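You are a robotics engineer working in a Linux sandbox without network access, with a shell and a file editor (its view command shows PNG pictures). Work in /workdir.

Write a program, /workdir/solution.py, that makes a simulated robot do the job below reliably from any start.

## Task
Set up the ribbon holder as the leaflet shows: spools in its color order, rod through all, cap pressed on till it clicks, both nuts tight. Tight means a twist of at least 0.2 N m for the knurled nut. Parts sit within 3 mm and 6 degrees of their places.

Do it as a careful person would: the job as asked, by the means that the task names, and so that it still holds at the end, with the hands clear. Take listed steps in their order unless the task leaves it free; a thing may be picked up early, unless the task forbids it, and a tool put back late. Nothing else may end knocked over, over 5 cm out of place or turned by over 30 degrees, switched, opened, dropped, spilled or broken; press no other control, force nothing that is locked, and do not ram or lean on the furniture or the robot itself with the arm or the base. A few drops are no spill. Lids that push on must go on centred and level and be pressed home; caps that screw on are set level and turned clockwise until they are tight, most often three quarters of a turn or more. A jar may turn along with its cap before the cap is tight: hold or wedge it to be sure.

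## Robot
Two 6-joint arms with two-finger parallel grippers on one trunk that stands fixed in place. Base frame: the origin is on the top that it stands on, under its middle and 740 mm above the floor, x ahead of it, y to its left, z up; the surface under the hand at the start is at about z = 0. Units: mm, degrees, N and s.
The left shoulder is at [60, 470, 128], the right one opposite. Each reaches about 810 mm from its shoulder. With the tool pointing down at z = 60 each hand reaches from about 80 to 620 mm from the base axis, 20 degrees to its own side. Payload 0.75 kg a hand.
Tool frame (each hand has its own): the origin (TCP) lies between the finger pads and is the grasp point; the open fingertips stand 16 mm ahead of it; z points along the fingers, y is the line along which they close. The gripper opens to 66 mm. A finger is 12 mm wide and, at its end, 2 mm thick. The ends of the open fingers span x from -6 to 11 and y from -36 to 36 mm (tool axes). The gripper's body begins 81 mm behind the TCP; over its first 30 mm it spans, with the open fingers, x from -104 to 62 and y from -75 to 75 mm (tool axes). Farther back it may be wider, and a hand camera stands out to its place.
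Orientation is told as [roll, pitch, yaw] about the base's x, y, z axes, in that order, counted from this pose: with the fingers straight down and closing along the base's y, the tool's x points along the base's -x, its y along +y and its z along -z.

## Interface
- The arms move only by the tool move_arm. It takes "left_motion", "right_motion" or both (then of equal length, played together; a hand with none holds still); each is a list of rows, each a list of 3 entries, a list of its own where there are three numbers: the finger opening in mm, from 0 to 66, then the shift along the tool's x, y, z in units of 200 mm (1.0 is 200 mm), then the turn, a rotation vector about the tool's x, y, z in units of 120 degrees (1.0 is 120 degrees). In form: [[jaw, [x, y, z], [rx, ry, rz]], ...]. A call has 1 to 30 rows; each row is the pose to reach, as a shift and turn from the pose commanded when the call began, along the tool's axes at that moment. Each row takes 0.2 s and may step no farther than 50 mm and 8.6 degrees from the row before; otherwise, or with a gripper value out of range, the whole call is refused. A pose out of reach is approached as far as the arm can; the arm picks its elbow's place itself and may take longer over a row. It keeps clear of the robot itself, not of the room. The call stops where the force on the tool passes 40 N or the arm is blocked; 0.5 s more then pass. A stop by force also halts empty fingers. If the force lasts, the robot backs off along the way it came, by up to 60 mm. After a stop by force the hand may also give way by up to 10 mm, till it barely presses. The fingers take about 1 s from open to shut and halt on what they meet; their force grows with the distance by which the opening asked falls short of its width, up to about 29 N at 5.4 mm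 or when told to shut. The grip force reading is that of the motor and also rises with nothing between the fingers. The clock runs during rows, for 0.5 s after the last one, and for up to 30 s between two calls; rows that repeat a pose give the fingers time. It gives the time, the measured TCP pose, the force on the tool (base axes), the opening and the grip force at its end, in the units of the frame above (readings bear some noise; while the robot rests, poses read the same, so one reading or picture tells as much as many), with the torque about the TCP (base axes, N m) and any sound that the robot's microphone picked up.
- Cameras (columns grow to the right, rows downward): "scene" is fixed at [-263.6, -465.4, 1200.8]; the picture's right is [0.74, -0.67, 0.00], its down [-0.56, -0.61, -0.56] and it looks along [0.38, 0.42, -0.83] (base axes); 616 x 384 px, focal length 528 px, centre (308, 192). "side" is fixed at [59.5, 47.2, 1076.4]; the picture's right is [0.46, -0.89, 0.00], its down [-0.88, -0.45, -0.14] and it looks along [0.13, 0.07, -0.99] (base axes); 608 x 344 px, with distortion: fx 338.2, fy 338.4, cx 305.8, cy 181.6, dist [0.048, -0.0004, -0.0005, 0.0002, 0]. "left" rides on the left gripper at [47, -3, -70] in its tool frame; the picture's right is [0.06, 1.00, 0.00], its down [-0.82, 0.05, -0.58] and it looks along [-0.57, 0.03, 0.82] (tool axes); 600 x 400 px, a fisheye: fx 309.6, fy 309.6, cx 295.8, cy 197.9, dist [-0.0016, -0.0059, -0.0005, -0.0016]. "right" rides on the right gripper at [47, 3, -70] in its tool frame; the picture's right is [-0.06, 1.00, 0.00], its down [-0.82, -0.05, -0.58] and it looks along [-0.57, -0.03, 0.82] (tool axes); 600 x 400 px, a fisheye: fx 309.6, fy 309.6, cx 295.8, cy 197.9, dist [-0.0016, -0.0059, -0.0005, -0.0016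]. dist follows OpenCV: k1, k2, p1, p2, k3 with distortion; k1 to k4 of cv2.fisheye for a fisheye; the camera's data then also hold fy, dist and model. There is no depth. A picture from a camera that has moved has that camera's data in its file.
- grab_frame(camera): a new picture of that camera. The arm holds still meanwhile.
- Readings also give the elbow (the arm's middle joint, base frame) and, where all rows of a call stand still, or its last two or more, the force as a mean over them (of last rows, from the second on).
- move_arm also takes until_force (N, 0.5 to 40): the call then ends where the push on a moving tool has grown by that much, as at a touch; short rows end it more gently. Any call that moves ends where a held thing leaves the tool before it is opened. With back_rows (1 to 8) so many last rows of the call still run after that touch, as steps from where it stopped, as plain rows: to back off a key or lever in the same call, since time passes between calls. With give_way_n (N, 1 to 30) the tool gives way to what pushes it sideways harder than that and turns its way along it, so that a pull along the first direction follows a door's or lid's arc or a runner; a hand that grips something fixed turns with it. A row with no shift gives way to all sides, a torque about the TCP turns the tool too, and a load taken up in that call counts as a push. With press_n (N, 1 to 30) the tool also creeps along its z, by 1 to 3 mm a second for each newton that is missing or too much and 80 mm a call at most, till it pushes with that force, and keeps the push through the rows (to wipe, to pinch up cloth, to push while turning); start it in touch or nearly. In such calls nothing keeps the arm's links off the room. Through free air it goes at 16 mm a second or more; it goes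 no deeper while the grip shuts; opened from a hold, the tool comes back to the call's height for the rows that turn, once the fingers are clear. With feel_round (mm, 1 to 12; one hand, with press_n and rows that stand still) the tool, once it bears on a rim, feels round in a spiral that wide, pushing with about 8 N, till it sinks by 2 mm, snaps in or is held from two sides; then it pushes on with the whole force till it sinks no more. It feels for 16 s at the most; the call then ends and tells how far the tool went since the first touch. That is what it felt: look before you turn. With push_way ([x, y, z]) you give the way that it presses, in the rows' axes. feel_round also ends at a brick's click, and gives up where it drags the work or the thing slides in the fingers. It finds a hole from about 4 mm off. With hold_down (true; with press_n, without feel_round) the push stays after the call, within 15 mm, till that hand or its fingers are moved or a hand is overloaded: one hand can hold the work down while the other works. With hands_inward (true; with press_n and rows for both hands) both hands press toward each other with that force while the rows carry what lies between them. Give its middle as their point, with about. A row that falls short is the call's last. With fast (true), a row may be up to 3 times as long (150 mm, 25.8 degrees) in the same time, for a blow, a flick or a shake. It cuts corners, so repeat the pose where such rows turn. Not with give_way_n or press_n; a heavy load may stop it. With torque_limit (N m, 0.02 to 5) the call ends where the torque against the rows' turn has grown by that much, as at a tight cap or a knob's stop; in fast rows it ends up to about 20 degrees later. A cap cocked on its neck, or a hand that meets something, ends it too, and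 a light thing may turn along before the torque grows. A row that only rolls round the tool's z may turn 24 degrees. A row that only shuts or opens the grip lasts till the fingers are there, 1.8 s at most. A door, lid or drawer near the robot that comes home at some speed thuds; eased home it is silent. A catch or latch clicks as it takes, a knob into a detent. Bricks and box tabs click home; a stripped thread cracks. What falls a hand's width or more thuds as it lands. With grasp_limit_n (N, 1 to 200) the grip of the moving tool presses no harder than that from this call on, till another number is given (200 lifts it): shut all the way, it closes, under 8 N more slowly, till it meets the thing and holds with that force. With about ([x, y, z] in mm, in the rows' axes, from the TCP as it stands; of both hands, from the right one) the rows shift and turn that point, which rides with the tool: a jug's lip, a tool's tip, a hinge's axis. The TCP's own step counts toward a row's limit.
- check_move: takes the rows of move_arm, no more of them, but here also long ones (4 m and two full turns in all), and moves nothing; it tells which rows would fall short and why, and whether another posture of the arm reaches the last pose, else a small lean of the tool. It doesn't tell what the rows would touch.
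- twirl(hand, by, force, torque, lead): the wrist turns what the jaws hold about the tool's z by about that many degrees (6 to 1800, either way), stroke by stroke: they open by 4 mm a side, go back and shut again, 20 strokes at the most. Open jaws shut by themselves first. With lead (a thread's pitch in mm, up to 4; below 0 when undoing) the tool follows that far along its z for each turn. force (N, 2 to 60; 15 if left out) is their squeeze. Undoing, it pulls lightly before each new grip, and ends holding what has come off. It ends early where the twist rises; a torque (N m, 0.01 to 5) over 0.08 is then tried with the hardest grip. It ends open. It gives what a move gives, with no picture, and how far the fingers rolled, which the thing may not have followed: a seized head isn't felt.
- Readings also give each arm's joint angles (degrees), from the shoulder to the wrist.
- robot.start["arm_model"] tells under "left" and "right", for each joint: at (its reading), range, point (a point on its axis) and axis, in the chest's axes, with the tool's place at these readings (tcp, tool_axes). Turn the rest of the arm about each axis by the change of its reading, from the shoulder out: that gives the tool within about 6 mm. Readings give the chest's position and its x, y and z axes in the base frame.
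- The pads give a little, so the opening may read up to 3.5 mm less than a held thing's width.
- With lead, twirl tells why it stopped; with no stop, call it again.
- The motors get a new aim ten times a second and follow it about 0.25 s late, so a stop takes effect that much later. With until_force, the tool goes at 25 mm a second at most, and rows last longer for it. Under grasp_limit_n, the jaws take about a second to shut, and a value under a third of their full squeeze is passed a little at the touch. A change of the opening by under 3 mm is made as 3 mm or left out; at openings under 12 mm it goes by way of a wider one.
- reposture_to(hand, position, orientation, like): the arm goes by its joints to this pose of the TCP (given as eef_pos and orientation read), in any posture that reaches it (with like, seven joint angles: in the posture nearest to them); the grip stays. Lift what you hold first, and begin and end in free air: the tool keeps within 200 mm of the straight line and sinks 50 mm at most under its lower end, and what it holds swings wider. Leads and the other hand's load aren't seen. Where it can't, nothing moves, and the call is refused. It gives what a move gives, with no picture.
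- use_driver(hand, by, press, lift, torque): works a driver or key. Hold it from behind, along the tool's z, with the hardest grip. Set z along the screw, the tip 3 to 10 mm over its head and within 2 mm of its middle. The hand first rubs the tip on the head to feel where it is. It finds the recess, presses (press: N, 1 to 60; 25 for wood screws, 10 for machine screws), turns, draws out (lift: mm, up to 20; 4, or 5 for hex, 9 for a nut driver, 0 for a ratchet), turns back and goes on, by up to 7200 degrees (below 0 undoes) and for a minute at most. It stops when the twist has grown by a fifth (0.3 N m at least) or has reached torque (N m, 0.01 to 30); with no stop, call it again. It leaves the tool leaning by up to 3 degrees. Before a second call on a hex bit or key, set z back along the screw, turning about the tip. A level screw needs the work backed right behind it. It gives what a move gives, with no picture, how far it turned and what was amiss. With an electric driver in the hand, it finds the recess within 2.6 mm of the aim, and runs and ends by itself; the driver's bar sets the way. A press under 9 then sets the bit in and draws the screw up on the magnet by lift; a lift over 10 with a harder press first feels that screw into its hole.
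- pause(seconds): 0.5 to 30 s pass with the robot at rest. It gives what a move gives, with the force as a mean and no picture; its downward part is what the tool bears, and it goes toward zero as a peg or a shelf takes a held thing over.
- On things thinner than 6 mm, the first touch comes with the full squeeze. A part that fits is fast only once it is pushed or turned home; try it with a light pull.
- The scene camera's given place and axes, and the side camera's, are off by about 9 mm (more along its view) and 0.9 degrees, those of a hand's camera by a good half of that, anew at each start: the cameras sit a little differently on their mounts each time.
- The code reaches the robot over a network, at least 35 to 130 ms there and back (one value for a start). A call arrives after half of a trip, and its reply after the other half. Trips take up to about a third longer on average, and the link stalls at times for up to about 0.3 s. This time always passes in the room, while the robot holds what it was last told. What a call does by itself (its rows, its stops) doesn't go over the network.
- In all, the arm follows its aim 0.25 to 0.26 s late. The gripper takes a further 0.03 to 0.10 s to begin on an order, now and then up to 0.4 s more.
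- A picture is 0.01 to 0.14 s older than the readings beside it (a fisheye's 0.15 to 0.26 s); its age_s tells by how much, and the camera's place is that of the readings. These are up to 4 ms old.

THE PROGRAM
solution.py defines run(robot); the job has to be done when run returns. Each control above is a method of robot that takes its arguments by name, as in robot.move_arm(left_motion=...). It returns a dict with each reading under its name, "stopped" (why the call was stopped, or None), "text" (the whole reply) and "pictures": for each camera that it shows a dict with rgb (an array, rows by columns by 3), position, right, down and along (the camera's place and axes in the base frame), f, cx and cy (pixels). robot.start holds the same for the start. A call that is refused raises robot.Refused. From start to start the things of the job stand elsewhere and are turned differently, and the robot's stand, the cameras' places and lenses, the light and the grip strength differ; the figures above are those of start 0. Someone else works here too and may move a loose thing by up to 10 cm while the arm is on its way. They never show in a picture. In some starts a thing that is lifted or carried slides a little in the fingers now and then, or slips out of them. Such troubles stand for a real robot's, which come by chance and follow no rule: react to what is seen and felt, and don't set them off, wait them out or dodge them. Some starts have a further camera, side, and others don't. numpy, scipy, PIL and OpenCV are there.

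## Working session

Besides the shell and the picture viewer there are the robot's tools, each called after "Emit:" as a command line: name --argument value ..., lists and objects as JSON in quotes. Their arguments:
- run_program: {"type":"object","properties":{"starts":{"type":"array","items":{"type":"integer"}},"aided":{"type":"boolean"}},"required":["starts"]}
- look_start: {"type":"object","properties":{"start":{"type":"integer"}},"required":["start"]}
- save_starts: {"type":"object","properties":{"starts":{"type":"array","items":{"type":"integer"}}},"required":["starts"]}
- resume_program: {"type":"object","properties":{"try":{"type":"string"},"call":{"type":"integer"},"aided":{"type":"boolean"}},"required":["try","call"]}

Start 0 reads:
clock: 0.0
left_eef_pos: [326.8, 314.8, 236.5]
left_orientation: [0.3, 0.4, 0.0]
left_force: [-0.4, -0.4, 0.3]
left_ft_torque: [-0.01, 0.0, 0.02]
left_opening: 65.9
left_grip_force: 0.0
left_joint angles: [30.2, -9.3, 0.0, 98.8, 0.0, 91.0, 30.2]
left_elbow: [68.9, 465.0, 434.0]
right_eef_pos: [290.5, -8.5, 236.4]
right_orientation: [-0.2, 0.1, 0.0]
right_force: [0.7, 2.3, 1.0]
right_ft_torque: [-0.03, 0.0, -0.01]
right_opening: 65.9
right_grip_force: 0.1
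right_joint angles: [63.4, 41.3, 0.0, 24.7, 0.0, 114.3, 63.4]
right_elbow: [169.0, -253.0, 313.9]
chest position: [-0.0, -0.1, 128.0]
chest axes: [[1.0, 0.0, 0.0], [0.0, 1.0, 0.0], [0.0, 0.0, 1.0]]
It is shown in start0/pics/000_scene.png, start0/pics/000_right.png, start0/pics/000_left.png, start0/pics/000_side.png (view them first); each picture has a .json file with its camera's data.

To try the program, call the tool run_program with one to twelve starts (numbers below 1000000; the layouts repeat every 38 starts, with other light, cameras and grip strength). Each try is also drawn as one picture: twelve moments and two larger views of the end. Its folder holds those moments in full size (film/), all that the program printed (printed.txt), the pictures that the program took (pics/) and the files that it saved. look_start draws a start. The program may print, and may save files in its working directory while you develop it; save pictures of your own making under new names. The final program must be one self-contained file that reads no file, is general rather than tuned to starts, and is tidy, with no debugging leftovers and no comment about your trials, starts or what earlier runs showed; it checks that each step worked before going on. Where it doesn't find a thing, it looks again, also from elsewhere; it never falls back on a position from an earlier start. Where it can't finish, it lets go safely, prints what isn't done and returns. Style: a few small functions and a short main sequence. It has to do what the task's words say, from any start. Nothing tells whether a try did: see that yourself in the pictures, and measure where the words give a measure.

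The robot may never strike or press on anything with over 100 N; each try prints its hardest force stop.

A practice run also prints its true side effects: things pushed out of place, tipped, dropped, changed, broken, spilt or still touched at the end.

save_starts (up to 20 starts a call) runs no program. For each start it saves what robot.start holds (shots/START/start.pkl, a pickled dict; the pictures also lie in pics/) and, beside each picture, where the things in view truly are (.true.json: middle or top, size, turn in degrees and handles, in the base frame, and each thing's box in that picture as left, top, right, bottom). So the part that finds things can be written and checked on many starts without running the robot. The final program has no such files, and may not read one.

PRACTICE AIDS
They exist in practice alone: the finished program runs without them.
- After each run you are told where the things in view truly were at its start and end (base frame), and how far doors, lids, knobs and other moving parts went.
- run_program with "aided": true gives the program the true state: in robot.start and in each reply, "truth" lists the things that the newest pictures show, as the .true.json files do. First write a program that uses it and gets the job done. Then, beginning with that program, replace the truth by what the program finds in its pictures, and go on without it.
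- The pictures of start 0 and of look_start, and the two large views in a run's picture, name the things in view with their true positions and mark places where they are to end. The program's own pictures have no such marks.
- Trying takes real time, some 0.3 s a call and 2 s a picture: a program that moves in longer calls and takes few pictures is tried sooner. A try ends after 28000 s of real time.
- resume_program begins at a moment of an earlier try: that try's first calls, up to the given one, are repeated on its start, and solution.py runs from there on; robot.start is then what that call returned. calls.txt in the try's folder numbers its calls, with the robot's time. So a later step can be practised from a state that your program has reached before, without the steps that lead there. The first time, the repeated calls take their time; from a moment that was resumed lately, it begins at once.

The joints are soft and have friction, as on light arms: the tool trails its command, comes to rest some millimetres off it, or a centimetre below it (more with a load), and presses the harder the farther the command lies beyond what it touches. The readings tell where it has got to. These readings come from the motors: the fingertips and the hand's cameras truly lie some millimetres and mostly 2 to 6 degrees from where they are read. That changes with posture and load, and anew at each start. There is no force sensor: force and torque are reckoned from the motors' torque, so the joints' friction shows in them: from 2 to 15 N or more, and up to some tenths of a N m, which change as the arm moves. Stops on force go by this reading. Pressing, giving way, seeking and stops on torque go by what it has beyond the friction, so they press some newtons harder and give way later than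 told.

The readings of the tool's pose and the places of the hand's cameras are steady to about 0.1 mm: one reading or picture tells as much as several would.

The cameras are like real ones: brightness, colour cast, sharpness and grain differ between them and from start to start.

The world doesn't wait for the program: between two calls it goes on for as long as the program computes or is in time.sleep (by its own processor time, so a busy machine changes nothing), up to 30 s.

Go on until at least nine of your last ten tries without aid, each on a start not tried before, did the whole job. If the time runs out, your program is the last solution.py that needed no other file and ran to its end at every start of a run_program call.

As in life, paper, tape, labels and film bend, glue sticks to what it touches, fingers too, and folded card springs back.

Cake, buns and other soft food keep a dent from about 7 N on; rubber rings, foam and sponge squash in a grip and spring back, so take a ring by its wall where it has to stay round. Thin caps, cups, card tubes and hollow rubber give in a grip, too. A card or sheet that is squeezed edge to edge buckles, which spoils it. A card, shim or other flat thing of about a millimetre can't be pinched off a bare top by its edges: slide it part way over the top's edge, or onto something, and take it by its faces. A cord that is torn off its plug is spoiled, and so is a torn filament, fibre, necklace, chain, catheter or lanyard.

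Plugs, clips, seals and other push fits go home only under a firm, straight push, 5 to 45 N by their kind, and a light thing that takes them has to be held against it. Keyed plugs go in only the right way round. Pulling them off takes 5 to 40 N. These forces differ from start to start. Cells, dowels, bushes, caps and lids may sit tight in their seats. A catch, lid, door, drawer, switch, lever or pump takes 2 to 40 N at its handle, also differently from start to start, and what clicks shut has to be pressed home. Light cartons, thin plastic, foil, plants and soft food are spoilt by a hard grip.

```bash
cd /workdir; ls -laR . | head -50; cat start0/pics/*.json; nproc; free -g; python3 -V; pip list 2>/dev/null
```

```text
.:
total 16
drwxr-xr-x  4 agent agent 4096 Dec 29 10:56 .
drwxr-xr-x 22 root  root  4096 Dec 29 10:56 ..
drwxr-xr-x  2 agent agent 4096 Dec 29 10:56 pics
drwxr-xr-x  3 agent agent 4096 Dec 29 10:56 start0

./pics:
total 8
drwxr-xr-x 2 agent agent 4096 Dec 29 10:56 .
drwxr-xr-x 4 agent agent 4096 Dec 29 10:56 ..

./start0:
total 12
drwxr-xr-x 3 agent agent 4096 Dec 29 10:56 .
drwxr-xr-x 4 agent agent 4096 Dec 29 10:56 ..
drwxr-xr-x 2 agent agent 4096 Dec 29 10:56 pics

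./start0/pics:
total 1376
drwxr-xr-x 2 agent agent   4096 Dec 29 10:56 .
drwxr-xr-x 3 agent agent   4096 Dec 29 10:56 ..
-rw-r--r-- 1 agent agent    274 Jan  1  1970 000_left.json
-rw-r--r-- 1 agent agent 376001 Jan  1  1970 000_left.png
-rw-r--r-- 1 agent agent    275 Jan  1  1970 000_right.json
-rw-r--r-- 1 agent agent 340220 Jan  1  1970 000_right.png
-rw-r--r-- 1 agent agent    197 Jan  1  1970 000_scene.json
-rw-r--r-- 1 agent agent 382783 Jan  1  1970 000_scene.png
-rw-r--r-- 1 agent agent    271 Jan  1  1970 000_side.json
-rw-r--r-- 1 agent agent 275022 Jan  1  1970 000_side.png
{"position": [280.5, 311.8, 307.3], "right": [-0.0588, 0.9982, 0.0043], "down": [0.8199, 0.0458, 0.5708], "along": [0.5695, 0.0372, -0.8211], "f": 309.6, "cx": 295.8, "cy": 197.9, "fy": 309.6, "dist": [-0.0016, -0.0059, -0.0005, -0.0016], "model": "fisheye", "age_s": 0.224}{"position": [243.3, -5.2, 307.6], "right": [0.0597, 0.9983, -0.0054], "down": [0.8169, -0.0457, 0.5749], "along": [0.5737, -0.0388, -0.8181], "f": 309.6, "cx": 295.8, "cy": 197.9, "fy": 309.6, "dist": [-0.0016, -0.0059, -0.0005, -0.0016], "model": "fisheye", "age_s": 0.216}{"position": [-263.6, -465.4, 1200.8], "right": [0.7409, -0.6716, 0.0], "down": [-0.5558, -0.6132, -0.5614], "along": [0.377, 0.4159, -0.8276], "f": 527.5, "cx": 308.0, "cy": 192.0, "age_s": 0.117}{"position": [59.5, 47.2, 1076.4], "right": [0.4587, -0.8886, 0.0], "down": [-0.8796, -0.454, -0.1425], "along": [0.1266, 0.0653, -0.9898], "f": 338.2, "cx": 305.8, "cy": 181.6, "fy": 338.4, "dist": [0.048, -0.0004, -0.0005, 0.0002, 0], "model": "radial", "age_s": 0.107}2
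               total        used        free      shared  buff/cache   available
Mem:               3           0           3           0           0           3
Swap:              0           0           0
Python 3.13.15
```

View /workdir/start0/pics/000_scene.png

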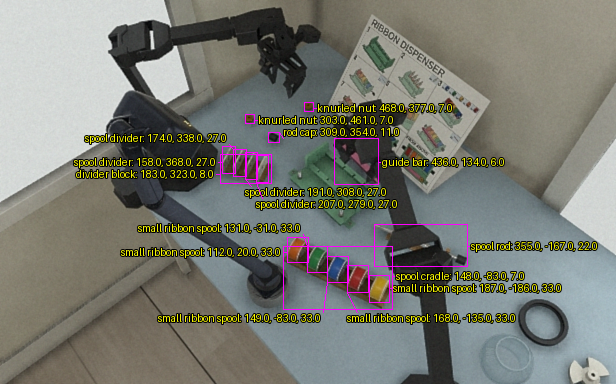

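View /workdir/start0/pics/000_right.png

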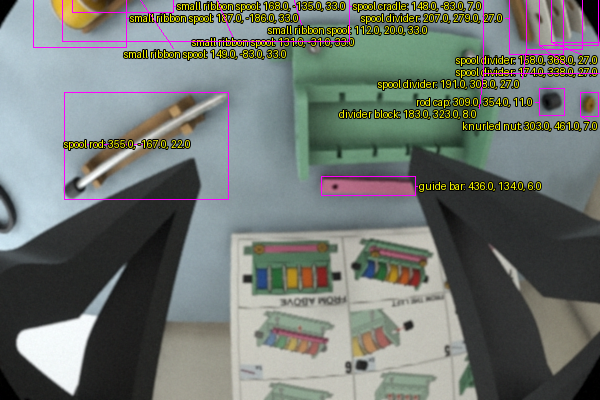

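View /workdir/start0/pics/000_left.png

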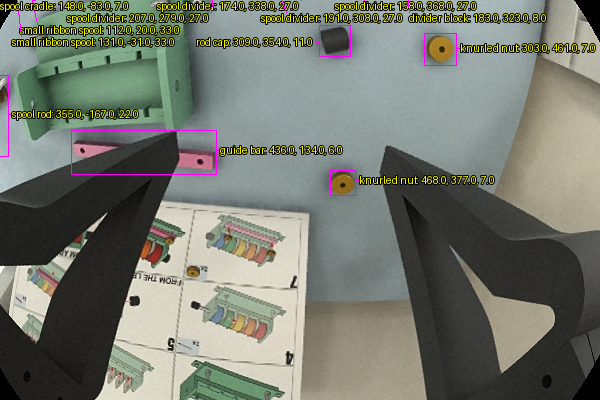

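View /workdir/start0/pics/000_side.png

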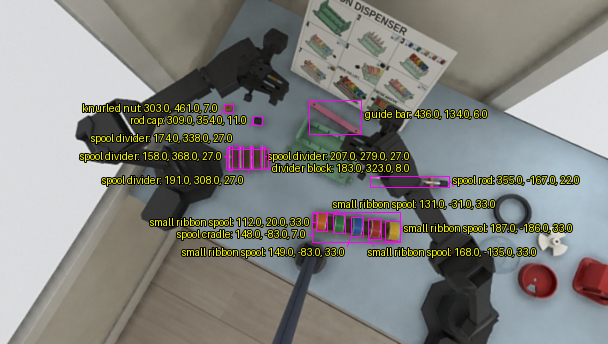

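Emit:
save_starts --starts '[0,1,2,3,4,5,6,7,8,9,10,11,12,13,14,15,16,17,18,19]'

```text
shots/0: start.pkl, pics/000_scene.true.json, pics/000_right.true.json, pics/000_left.true.json, pics/000_side.true.json
shots/1: start.pkl, pics/000_scene.true.json, pics/000_right.true.json, pics/000_left.true.json, pics/000_side.true.json
shots/2: start.pkl, pics/000_scene.true.json, pics/000_right.true.json, pics/000_left.true.json, pics/000_side.true.json
shots/3: start.pkl, pics/000_scene.true.json, pics/000_right.true.json, pics/000_left.true.json, pics/000_side.true.json
shots/4: start.pkl, pics/000_scene.true.json, pics/000_right.true.json, pics/000_left.true.json, pics/000_side.true.json
shots/5: start.pkl, pics/000_scene.true.json, pics/000_right.true.json, pics/000_left.true.json, pics/000_side.true.json
shots/6: start.pkl, pics/000_scene.true.json, pics/000_right.true.json, pics/000_left.true.json, pics/000_side.true.json
shots/7: start.pkl, pics/000_scene.true.json, pics/000_right.true.json, pics/000_left.true.json, pics/000_side.true.json
shots/8: start.pkl, pics/000_scene.true.json, pics/000_right.true.json, pics/000_left.true.json, pics/000_side.true.json
shots/9: start.pkl, pics/000_scene.true.json, pics/000_right.true.json, pics/000_left.true.json, pics/000_side.true.json
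shots/10: start.pkl, pics/000_scene.true.json, pics/000_right.true.json, pics/000_left.true.json, pics/000_side.true.json
shots/11: start.pkl, pics/000_scene.true.json, pics/000_right.true.json, pics/000_left.true.json, pics/000_side.true.json
shots/12: start.pkl, pics/000_scene.true.json, pics/000_right.true.json, pics/000_left.true.json, pics/000_side.true.json
shots/13: start.pkl, pics/000_scene.true.json, pics/000_right.true.json, pics/000_left.true.json, pics/000_side.true.json
shots/14: start.pkl, pics/000_scene.true.json, pics/000_right.true.json, pics/000_left.true.json, pics/000_side.true.json
shots/15: start.pkl, pics/000_scene.true.json, pics/000_right.true.json, pics/000_left.true.json, pics/000_side.true.json
shots/16: start.pkl, pics/000_scene.true.json, pics/000_right.true.json, pics/000_left.true.json, pics/000_side.true.json
shots/17: start.pkl, pics/000_scene.true.json, pics/000_right.true.json, pics/000_left.true.json, pics/000_side.true.json
shots/18: start.pkl, pics/000_scene.true.json, pics/000_right.true.json, pics/000_left.true.json, pics/000_side.true.json
shots/19: start.pkl, pics/000_scene.true.json, pics/000_right.true.json, pics/000_left.true.json, pics/000_side.true.json
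```

```bash
cd /workdir; python3 -c "
import numpy, scipy, PIL, cv2
print(numpy.__version__, scipy.__version__, PIL.__version__, cv2.__version__)
import importlib
for m in ['matplotlib','torch','sklearn','skimage','numba','mujoco']:
    try:
        importlib.import_module(m); print(m,'ok')
    except Exception as e: print(m,'no')
"; which gcc g++ cc
```

```text
2.3.5 1.16.1 12.3.0 4.12.0
matplotlib no
torch no
sklearn no
skimage no
numba no
mujoco okwhich: no gcc in (/usr/local/sbin:/usr/local/bin:/usr/sbin:/usr/bin:/sbin:/bin)
which: no g++ in (/usr/local/sbin:/usr/local/bin:/usr/sbin:/usr/bin:/sbin:/bin)
which: no cc in (/usr/local/sbin:/usr/local/bin:/usr/sbin:/usr/bin:/sbin:/bin)
```

Emit:
save_starts --starts '[20,21,22,23,24,25,26,27,28,29,30,31,32,33,34,35,36,37,38,39]'

```text
shots/20: start.pkl, pics/000_scene.true.json, pics/000_right.true.json, pics/000_left.true.json, pics/000_side.true.json
shots/21: start.pkl, pics/000_scene.true.json, pics/000_right.true.json, pics/000_left.true.json, pics/000_side.true.json
shots/22: start.pkl, pics/000_scene.true.json, pics/000_right.true.json, pics/000_left.true.json, pics/000_side.true.json
shots/23: start.pkl, pics/000_scene.true.json, pics/000_right.true.json, pics/000_left.true.json, pics/000_side.true.json
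shots/24: start.pkl, pics/000_scene.true.json, pics/000_right.true.json, pics/000_left.true.json, pics/000_side.true.json
shots/25: start.pkl, pics/000_scene.true.json, pics/000_right.true.json, pics/000_left.true.json, pics/000_side.true.json
shots/26: start.pkl, pics/000_scene.true.json, pics/000_right.true.json, pics/000_left.true.json, pics/000_side.true.json
shots/27: start.pkl, pics/000_scene.true.json, pics/000_right.true.json, pics/000_left.true.json, pics/000_side.true.json
shots/28: start.pkl, pics/000_scene.true.json, pics/000_right.true.json, pics/000_left.true.json, pics/000_side.true.json
shots/29: start.pkl, pics/000_scene.true.json, pics/000_right.true.json, pics/000_left.true.json, pics/000_side.true.json
shots/30: start.pkl, pics/000_scene.true.json, pics/000_right.true.json, pics/000_left.true.json, pics/000_side.true.json
shots/31: start.pkl, pics/000_scene.true.json, pics/000_right.true.json, pics/000_left.true.json, pics/000_side.true.json
shots/32: start.pkl, pics/000_scene.true.json, pics/000_right.true.json, pics/000_left.true.json, pics/000_side.true.json
shots/33: start.pkl, pics/000_scene.true.json, pics/000_right.true.json, pics/000_left.true.json, pics/000_side.true.json
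shots/34: start.pkl, pics/000_scene.true.json, pics/000_right.true.json, pics/000_left.true.json, pics/000_side.true.json
shots/35: start.pkl, pics/000_scene.true.json, pics/000_right.true.json, pics/000_left.true.json, pics/000_side.true.json
shots/36: start.pkl, pics/000_scene.true.json, pics/000_right.true.json, pics/000_left.true.json, pics/000_side.true.json
shots/37: start.pkl, pics/000_scene.true.json, pics/000_right.true.json, pics/000_left.true.json, pics/000_side.true.json
shots/38: start.pkl, pics/000_scene.true.json, pics/000_right.true.json, pics/000_left.true.json, pics/000_side.true.json
shots/39: start.pkl, pics/000_scene.true.json, pics/000_right.true.json, pics/000_left.true.json, pics/000_side.true.json
```

```bash
cd /workdir; ls shots/0/pics; cat shots/0/pics/000_scene.true.json; echo; python3 -c "
import pickle
s=pickle.load(open('shots/0/start.pkl','rb'))
for k,v in s.items():
    if k=='pictures':
        for c,p in v.items(): print(c,{a:(b if a!='rgb' else b.shape) for a,b in p.items()})
    else: print(k,':',v)
"
```

```text
000_left.json
000_left.png
000_left.true.json
000_right.json
000_right.png
000_right.true.json
000_scene.json
000_scene.png
000_scene.true.json
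000_side.json
000_side.png
000_side.true.json
{"time_s": 0.0, "things": [{"name": "spool divider", "centre": [158.0, 368.0, 27.0], "size": [4.0, 69.0, 44.0], "yaw": -61.0, "tilt": 0, "foot_top_z": [5.0, 49.0], "box": [222, 146, 235, 173]}, {"name": "spool divider", "centre": [174.0, 338.0, 27.0], "size": [4.0, 69.0, 44.0], "yaw": -61.0, "tilt": 0, "foot_top_z": [5.0, 49.0], "box": [233, 149, 246, 176]}, {"name": "spool divider", "centre": [191.0, 308.0, 27.0], "size": [4.0, 69.0, 44.0], "yaw": -61.0, "tilt": 0, "foot_top_z": [5.0, 49.0], "box": [245, 152, 257, 179]}, {"name": "spool divider", "centre": [207.0, 279.0, 27.0], "size": [4.0, 69.0, 44.0], "yaw": -61.0, "tilt": 0, "foot_top_z": [5.0, 49.0], "box": [256, 155, 268, 182]}, {"name": "small ribbon spool", "centre": [168.0, -135.0, 33.0], "size": [56.0, 56.0, 28.0], "yaw": -160.0, "tilt": 90, "foot_top_z": [4.0, 62.0], "box": [347, 265, 368, 292]}, {"name": "small ribbon spool", "centre": [112.0, 20.0, 33.0], "size": [56.0, 56.0, 28.0], "yaw": -160.0, "tilt": 90, "foot_top_z": [4.0, 62.0], "box": [287, 237, 308, 262]}, {"name": "small ribbon spool", "centre": [187.0, -186.0, 33.0], "size": [56.0, 56.0, 28.0], "yaw": -160.0, "tilt": 90, "foot_top_z": [4.0, 62.0], "box": [369, 275, 389, 302]}, {"name": "small ribbon spool", "centre": [131.0, -31.0, 33.0], "size": [56.0, 56.0, 28.0], "yaw": -160.0, "tilt": 90, "foot_top_z": [4.0, 62.0], "box": [307, 246, 327, 272]}, {"name": "small ribbon spool", "centre": [149.0, -83.0, 33.0], "size": [56.0, 56.0, 28.0], "yaw": -160.0, "tilt": 90, "foot_top_z": [4.0, 62.0], "box": [327, 256, 348, 282]}, {"name": "spool rod", "centre": [355.0, -167.0, 22.0], "size": [22.0, 22.0, 242.0], "yaw": -158.0, "tilt": 90, "foot_top_z": [9.0, 35.0], "box": [374, 224, 467, 266]}, {"name": "guide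 bar", "centre": [436.0, 134.0, 6.0], "size": [194.0, 18.0, 11.0], "yaw": -96.0, "tilt": 0, "foot_top_z": [0.0, 11.0], "box": [334, 138, 378, 184]}, {"name": "rod cap", "centre": [309.0, 354.0, 11.0], "size": [22.0, 22.0, 24.0], "yaw": -156.0, "tilt": 90, "foot_top_z": [0.0, 22.0], "box": [268, 132, 279, 142]}, {"name": "knurled nut", "centre": [468.0, 377.0, 7.0], "size": [27.0, 27.0, 13.0], "yaw": 56.0, "tilt": 0, "foot_top_z": [0.0, 13.0], "box": [304, 102, 313, 111]}, {"name": "knurled nut", "centre": [303.0, 461.0, 7.0], "size": [27.0, 27.0, 13.0], "yaw": 140.0, "tilt": 0, "foot_top_z": [0.0, 13.0], "box": [245, 114, 254, 123]}, {"name": "divider block", "centre": [183.0, 323.0, 8.0], "size": [130.0, 60.0, 16.0], "yaw": -61.0, "tilt": 0, "foot_top_z": [0.0, 16.0], "box": [220, 154, 271, 183]}, {"name": "spool cradle", "centre": [148.0, -83.0, 7.0], "size": [270.0, 60.0, 14.0], "yaw": -70.0, "tilt": 0, "foot_top_z": [0.0, 14.0], "box": [283, 246, 392, 309]}]}
stopped : None
text : clock: 0.0
left_eef_pos: [326.8, 314.8, 236.5]
left_orientation: [0.3, 0.4, 0.0]
left_force: [-0.4, -0.4, 0.3]
left_ft_torque: [-0.01, 0.0, 0.02]
left_opening: 65.9
left_grip_force: 0.0
left_joint angles: [30.2, -9.3, 0.0, 98.8, 0.0, 91.0, 30.2]
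left_elbow: [68.9, 465.0, 434.0]
right_eef_pos: [290.5, -8.5, 236.4]
right_orientation: [-0.2, 0.1, 0.0]
right_force: [0.7, 2.3, 1.0]
right_ft_torque: [-0.03, 0.0, -0.01]
right_opening: 65.9
right_grip_force: 0.1
right_joint angles: [63.4, 41.3, 0.0, 24.7, 0.0, 114.3, 63.4]
right_elbow: [169.0, -253.0, 313.9]
chest position: [-0.0, -0.1, 128.0]
chest axes: [[1.0, 0.0, 0.0], [0.0, 1.0, 0.0], [0.0, 0.0, 1.0]]
clock : 0.0
left_eef_pos : [326.8, 314.8, 236.5]
left_orientation : [0.3, 0.4, 0.0]
left_force : [-0.4, -0.4, 0.3]
left_ft_torque : [-0.01, 0.0, 0.02]
left_opening : 65.9
left_grip_force : 0.0
left_joint angles : [30.2, -9.3, 0.0, 98.8, 0.0, 91.0, 30.2]
left_elbow : [68.9, 465.0, 434.0]
right_eef_pos : [290.5, -8.5, 236.4]
right_orientation : [-0.2, 0.1, 0.0]
right_force : [0.7, 2.3, 1.0]
right_ft_torque : [-0.03, 0.0, -0.01]
right_opening : 65.9
right_grip_force : 0.1
right_joint angles : [63.4, 41.3, 0.0, 24.7, 0.0, 114.3, 63.4]
right_elbow : [169.0, -253.0, 313.9]
chest position : [-0.0, -0.1, 128.0]
chest axes : [[1.0, 0.0, 0.0], [0.0, 1.0, 0.0], [0.0, 0.0, 1.0]]
scene {'position': array([-263.6, -465.4, 1200.8]), 'right': array([ 0.7409, -0.6716,  0.    ]), 'down': array([-0.5558, -0.6132, -0.5614]), 'along': array([ 0.377 ,  0.4159, -0.8276]), 'f': 527.5, 'cx': 308.0, 'cy': 192.0, 'age_s': 0.117, 'rgb': (384, 616, 3)}
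right {'position': array([243.3,  -5.2, 307.6]), 'right': array([ 0.0597,  0.9983, -0.0054]), 'down': array([ 0.8169, -0.0457,  0.5749]), 'along': array([ 0.5737, -0.0388, -0.8181]), 'f': 309.6, 'cx': 295.8, 'cy': 197.9, 'fy': 309.6, 'dist': array([-0.0016, -0.0059, -0.0005, -0.0016]), 'model': 'fisheye', 'age_s': 0.216, 'rgb': (400, 600, 3)}
left {'position': array([280.5, 311.8, 307.3]), 'right': array([-0.0588,  0.9982,  0.0043]), 'down': array([0.8199, 0.0458, 0.5708]), 'along': array([ 0.5695,  0.0372, -0.8211]), 'f': 309.6, 'cx': 295.8, 'cy': 197.9, 'fy': 309.6, 'dist': array([-0.0016, -0.0059, -0.0005, -0.0016]), 'model': 'fisheye', 'age_s': 0.224, 'rgb': (400, 600, 3)}
side {'position': array([  59.5,   47.2, 1076.4]), 'right': array([ 0.4587, -0.8886,  0.    ]), 'down': array([-0.8796, -0.454 , -0.1425]), 'along': array([ 0.1266,  0.0653, -0.9898]), 'f': 338.2, 'cx': 305.8, 'cy': 181.6, 'fy': 338.4, 'dist': array([ 0.048 , -0.0004, -0.0005,  0.0002,  0.    ]), 'model': 'radial', 'age_s': 0.107, 'rgb': (344, 608, 3)}
arm_model : {'left': {'at': [30.23, -9.3, 0.0, 98.8, -0.05, 90.99, 30.17], 'range': [[-175.0, 175.0], [-104.0, 70.0], [0.0, 0.0], [2.0, 178.0], [-175.0, 175.0], [-105.0, 126.0], [-175.0, 175.0]], 'point': [[60.0, 470.0, -48.0], [60.0, 470.0, 0.0], [60.0, 470.0, 0.0], [68.9, 464.8, 305.7], [241.7, 364.1, 307.5], [328.1, 313.8, 308.3], [327.4, 314.3, 203.6]], 'axis': [[0.0, 0.0, -1.0], [0.5035, 0.864, 0.0], [0.0, 0.0, 0.0], [0.5035, 0.864, 0.0], [-0.864, 0.5035, -0.0087], [0.5035, 0.864, 0.0009], [0.007, -0.0051, 1.0]], 'slides': [False, False, False, False, False, False, False], 'tcp': [326.8, 314.8, 108.6], 'tool_axes': [[-1.0, 0.0003, 0.0062], [0.0004, 1.0, 0.0051], [-0.0062, 0.0051, -1.0]]}, 'right': {'at': [63.45, 41.31, 0.0, 24.69, 0.0, 114.25, 63.36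], 'range': [[-175.0, 175.0], [-104.0, 70.0], [0.0, 0.0], [2.0, 178.0], [-175.0, 175.0], [-105.0, 126.0], [-175.0, 175.0]], 'point': [[60.0, -470.0, -48.0], [60.0, -470.0, 0.0], [60.0, -470.0, 0.0], [168.5, -252.8, 186.1], [250.2, -89.4, 267.4], [291.0, -7.7, 308.1], [290.8, -8.1, 203.3]], 'axis': [[0.0, 0.0, 1.0], [-0.8945, 0.447, 0.0], [0.0, 0.0, 0.0], [-0.8945, 0.447, 0.0], [0.4084, 0.8172, 0.4067], [-0.8946, 0.447, 0.0001], [-0.0021, -0.004, -1.0]], 'slides': [False, False, False, False, False, False, False], 'tcp': [290.7, -8.5, 108.3], 'tool_axes': [[-1.0, -0.0008, 0.0013], [-0.0008, 1.0, -0.004], [-0.0013, -0.004, -1.0]]}}
```

```bash
cd /workdir; mkdir -p v; cat > util.py <<'E'
import pickle, json, numpy as np, cv2
from PIL import Image
def load(s): return pickle.load(open(f'/workdir/shots/{s}/start.pkl','rb'))
def truth(s):
    T={}
    import glob
    out=[]
    for f in glob.glob(f'/workdir/shots/{s}/pics/*.true.json'):
        for t in json.load(open(f))['things']:
            k=(t['name'],tuple(t['centre']))
            if k not in T: T[k]=t
    return list(T.values())
def save(name,img,scale=1):
    if scale!=1: img=cv2.resize(img,None,fx=scale,fy=scale,interpolation=cv2.INTER_CUBIC)
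    Image.fromarray(img).save(name)
def grid(imgs,n):
    h=max(i.shape[0] for i in imgs); w=max(i.shape[1] for i in imgs)
    rows=(len(imgs)+n-1)//n
    G=np.zeros((rows*h,n*w,3),np.uint8)
    for k,i in enumerate(imgs):
        G[(k//n)*h:(k//n)*h+i.shape[0],(k%n)*w:(k%n)*w+i.shape[1]]=i
    return G
E
python3 -c "
from util import *
s=load(0)
save('v/a.png',s['pictures']['scene']['rgb'][0:320,200:520],4)
save('v/b.png',s['pictures']['left']['rgb'],2.5)
save('v/c.png',s['pictures']['right']['rgb'],2.5)
save('v/d.png',grid([load(i)['pictures']['scene']['rgb'] for i in range(1,13)],3))
"
```

```text
(no output)
```

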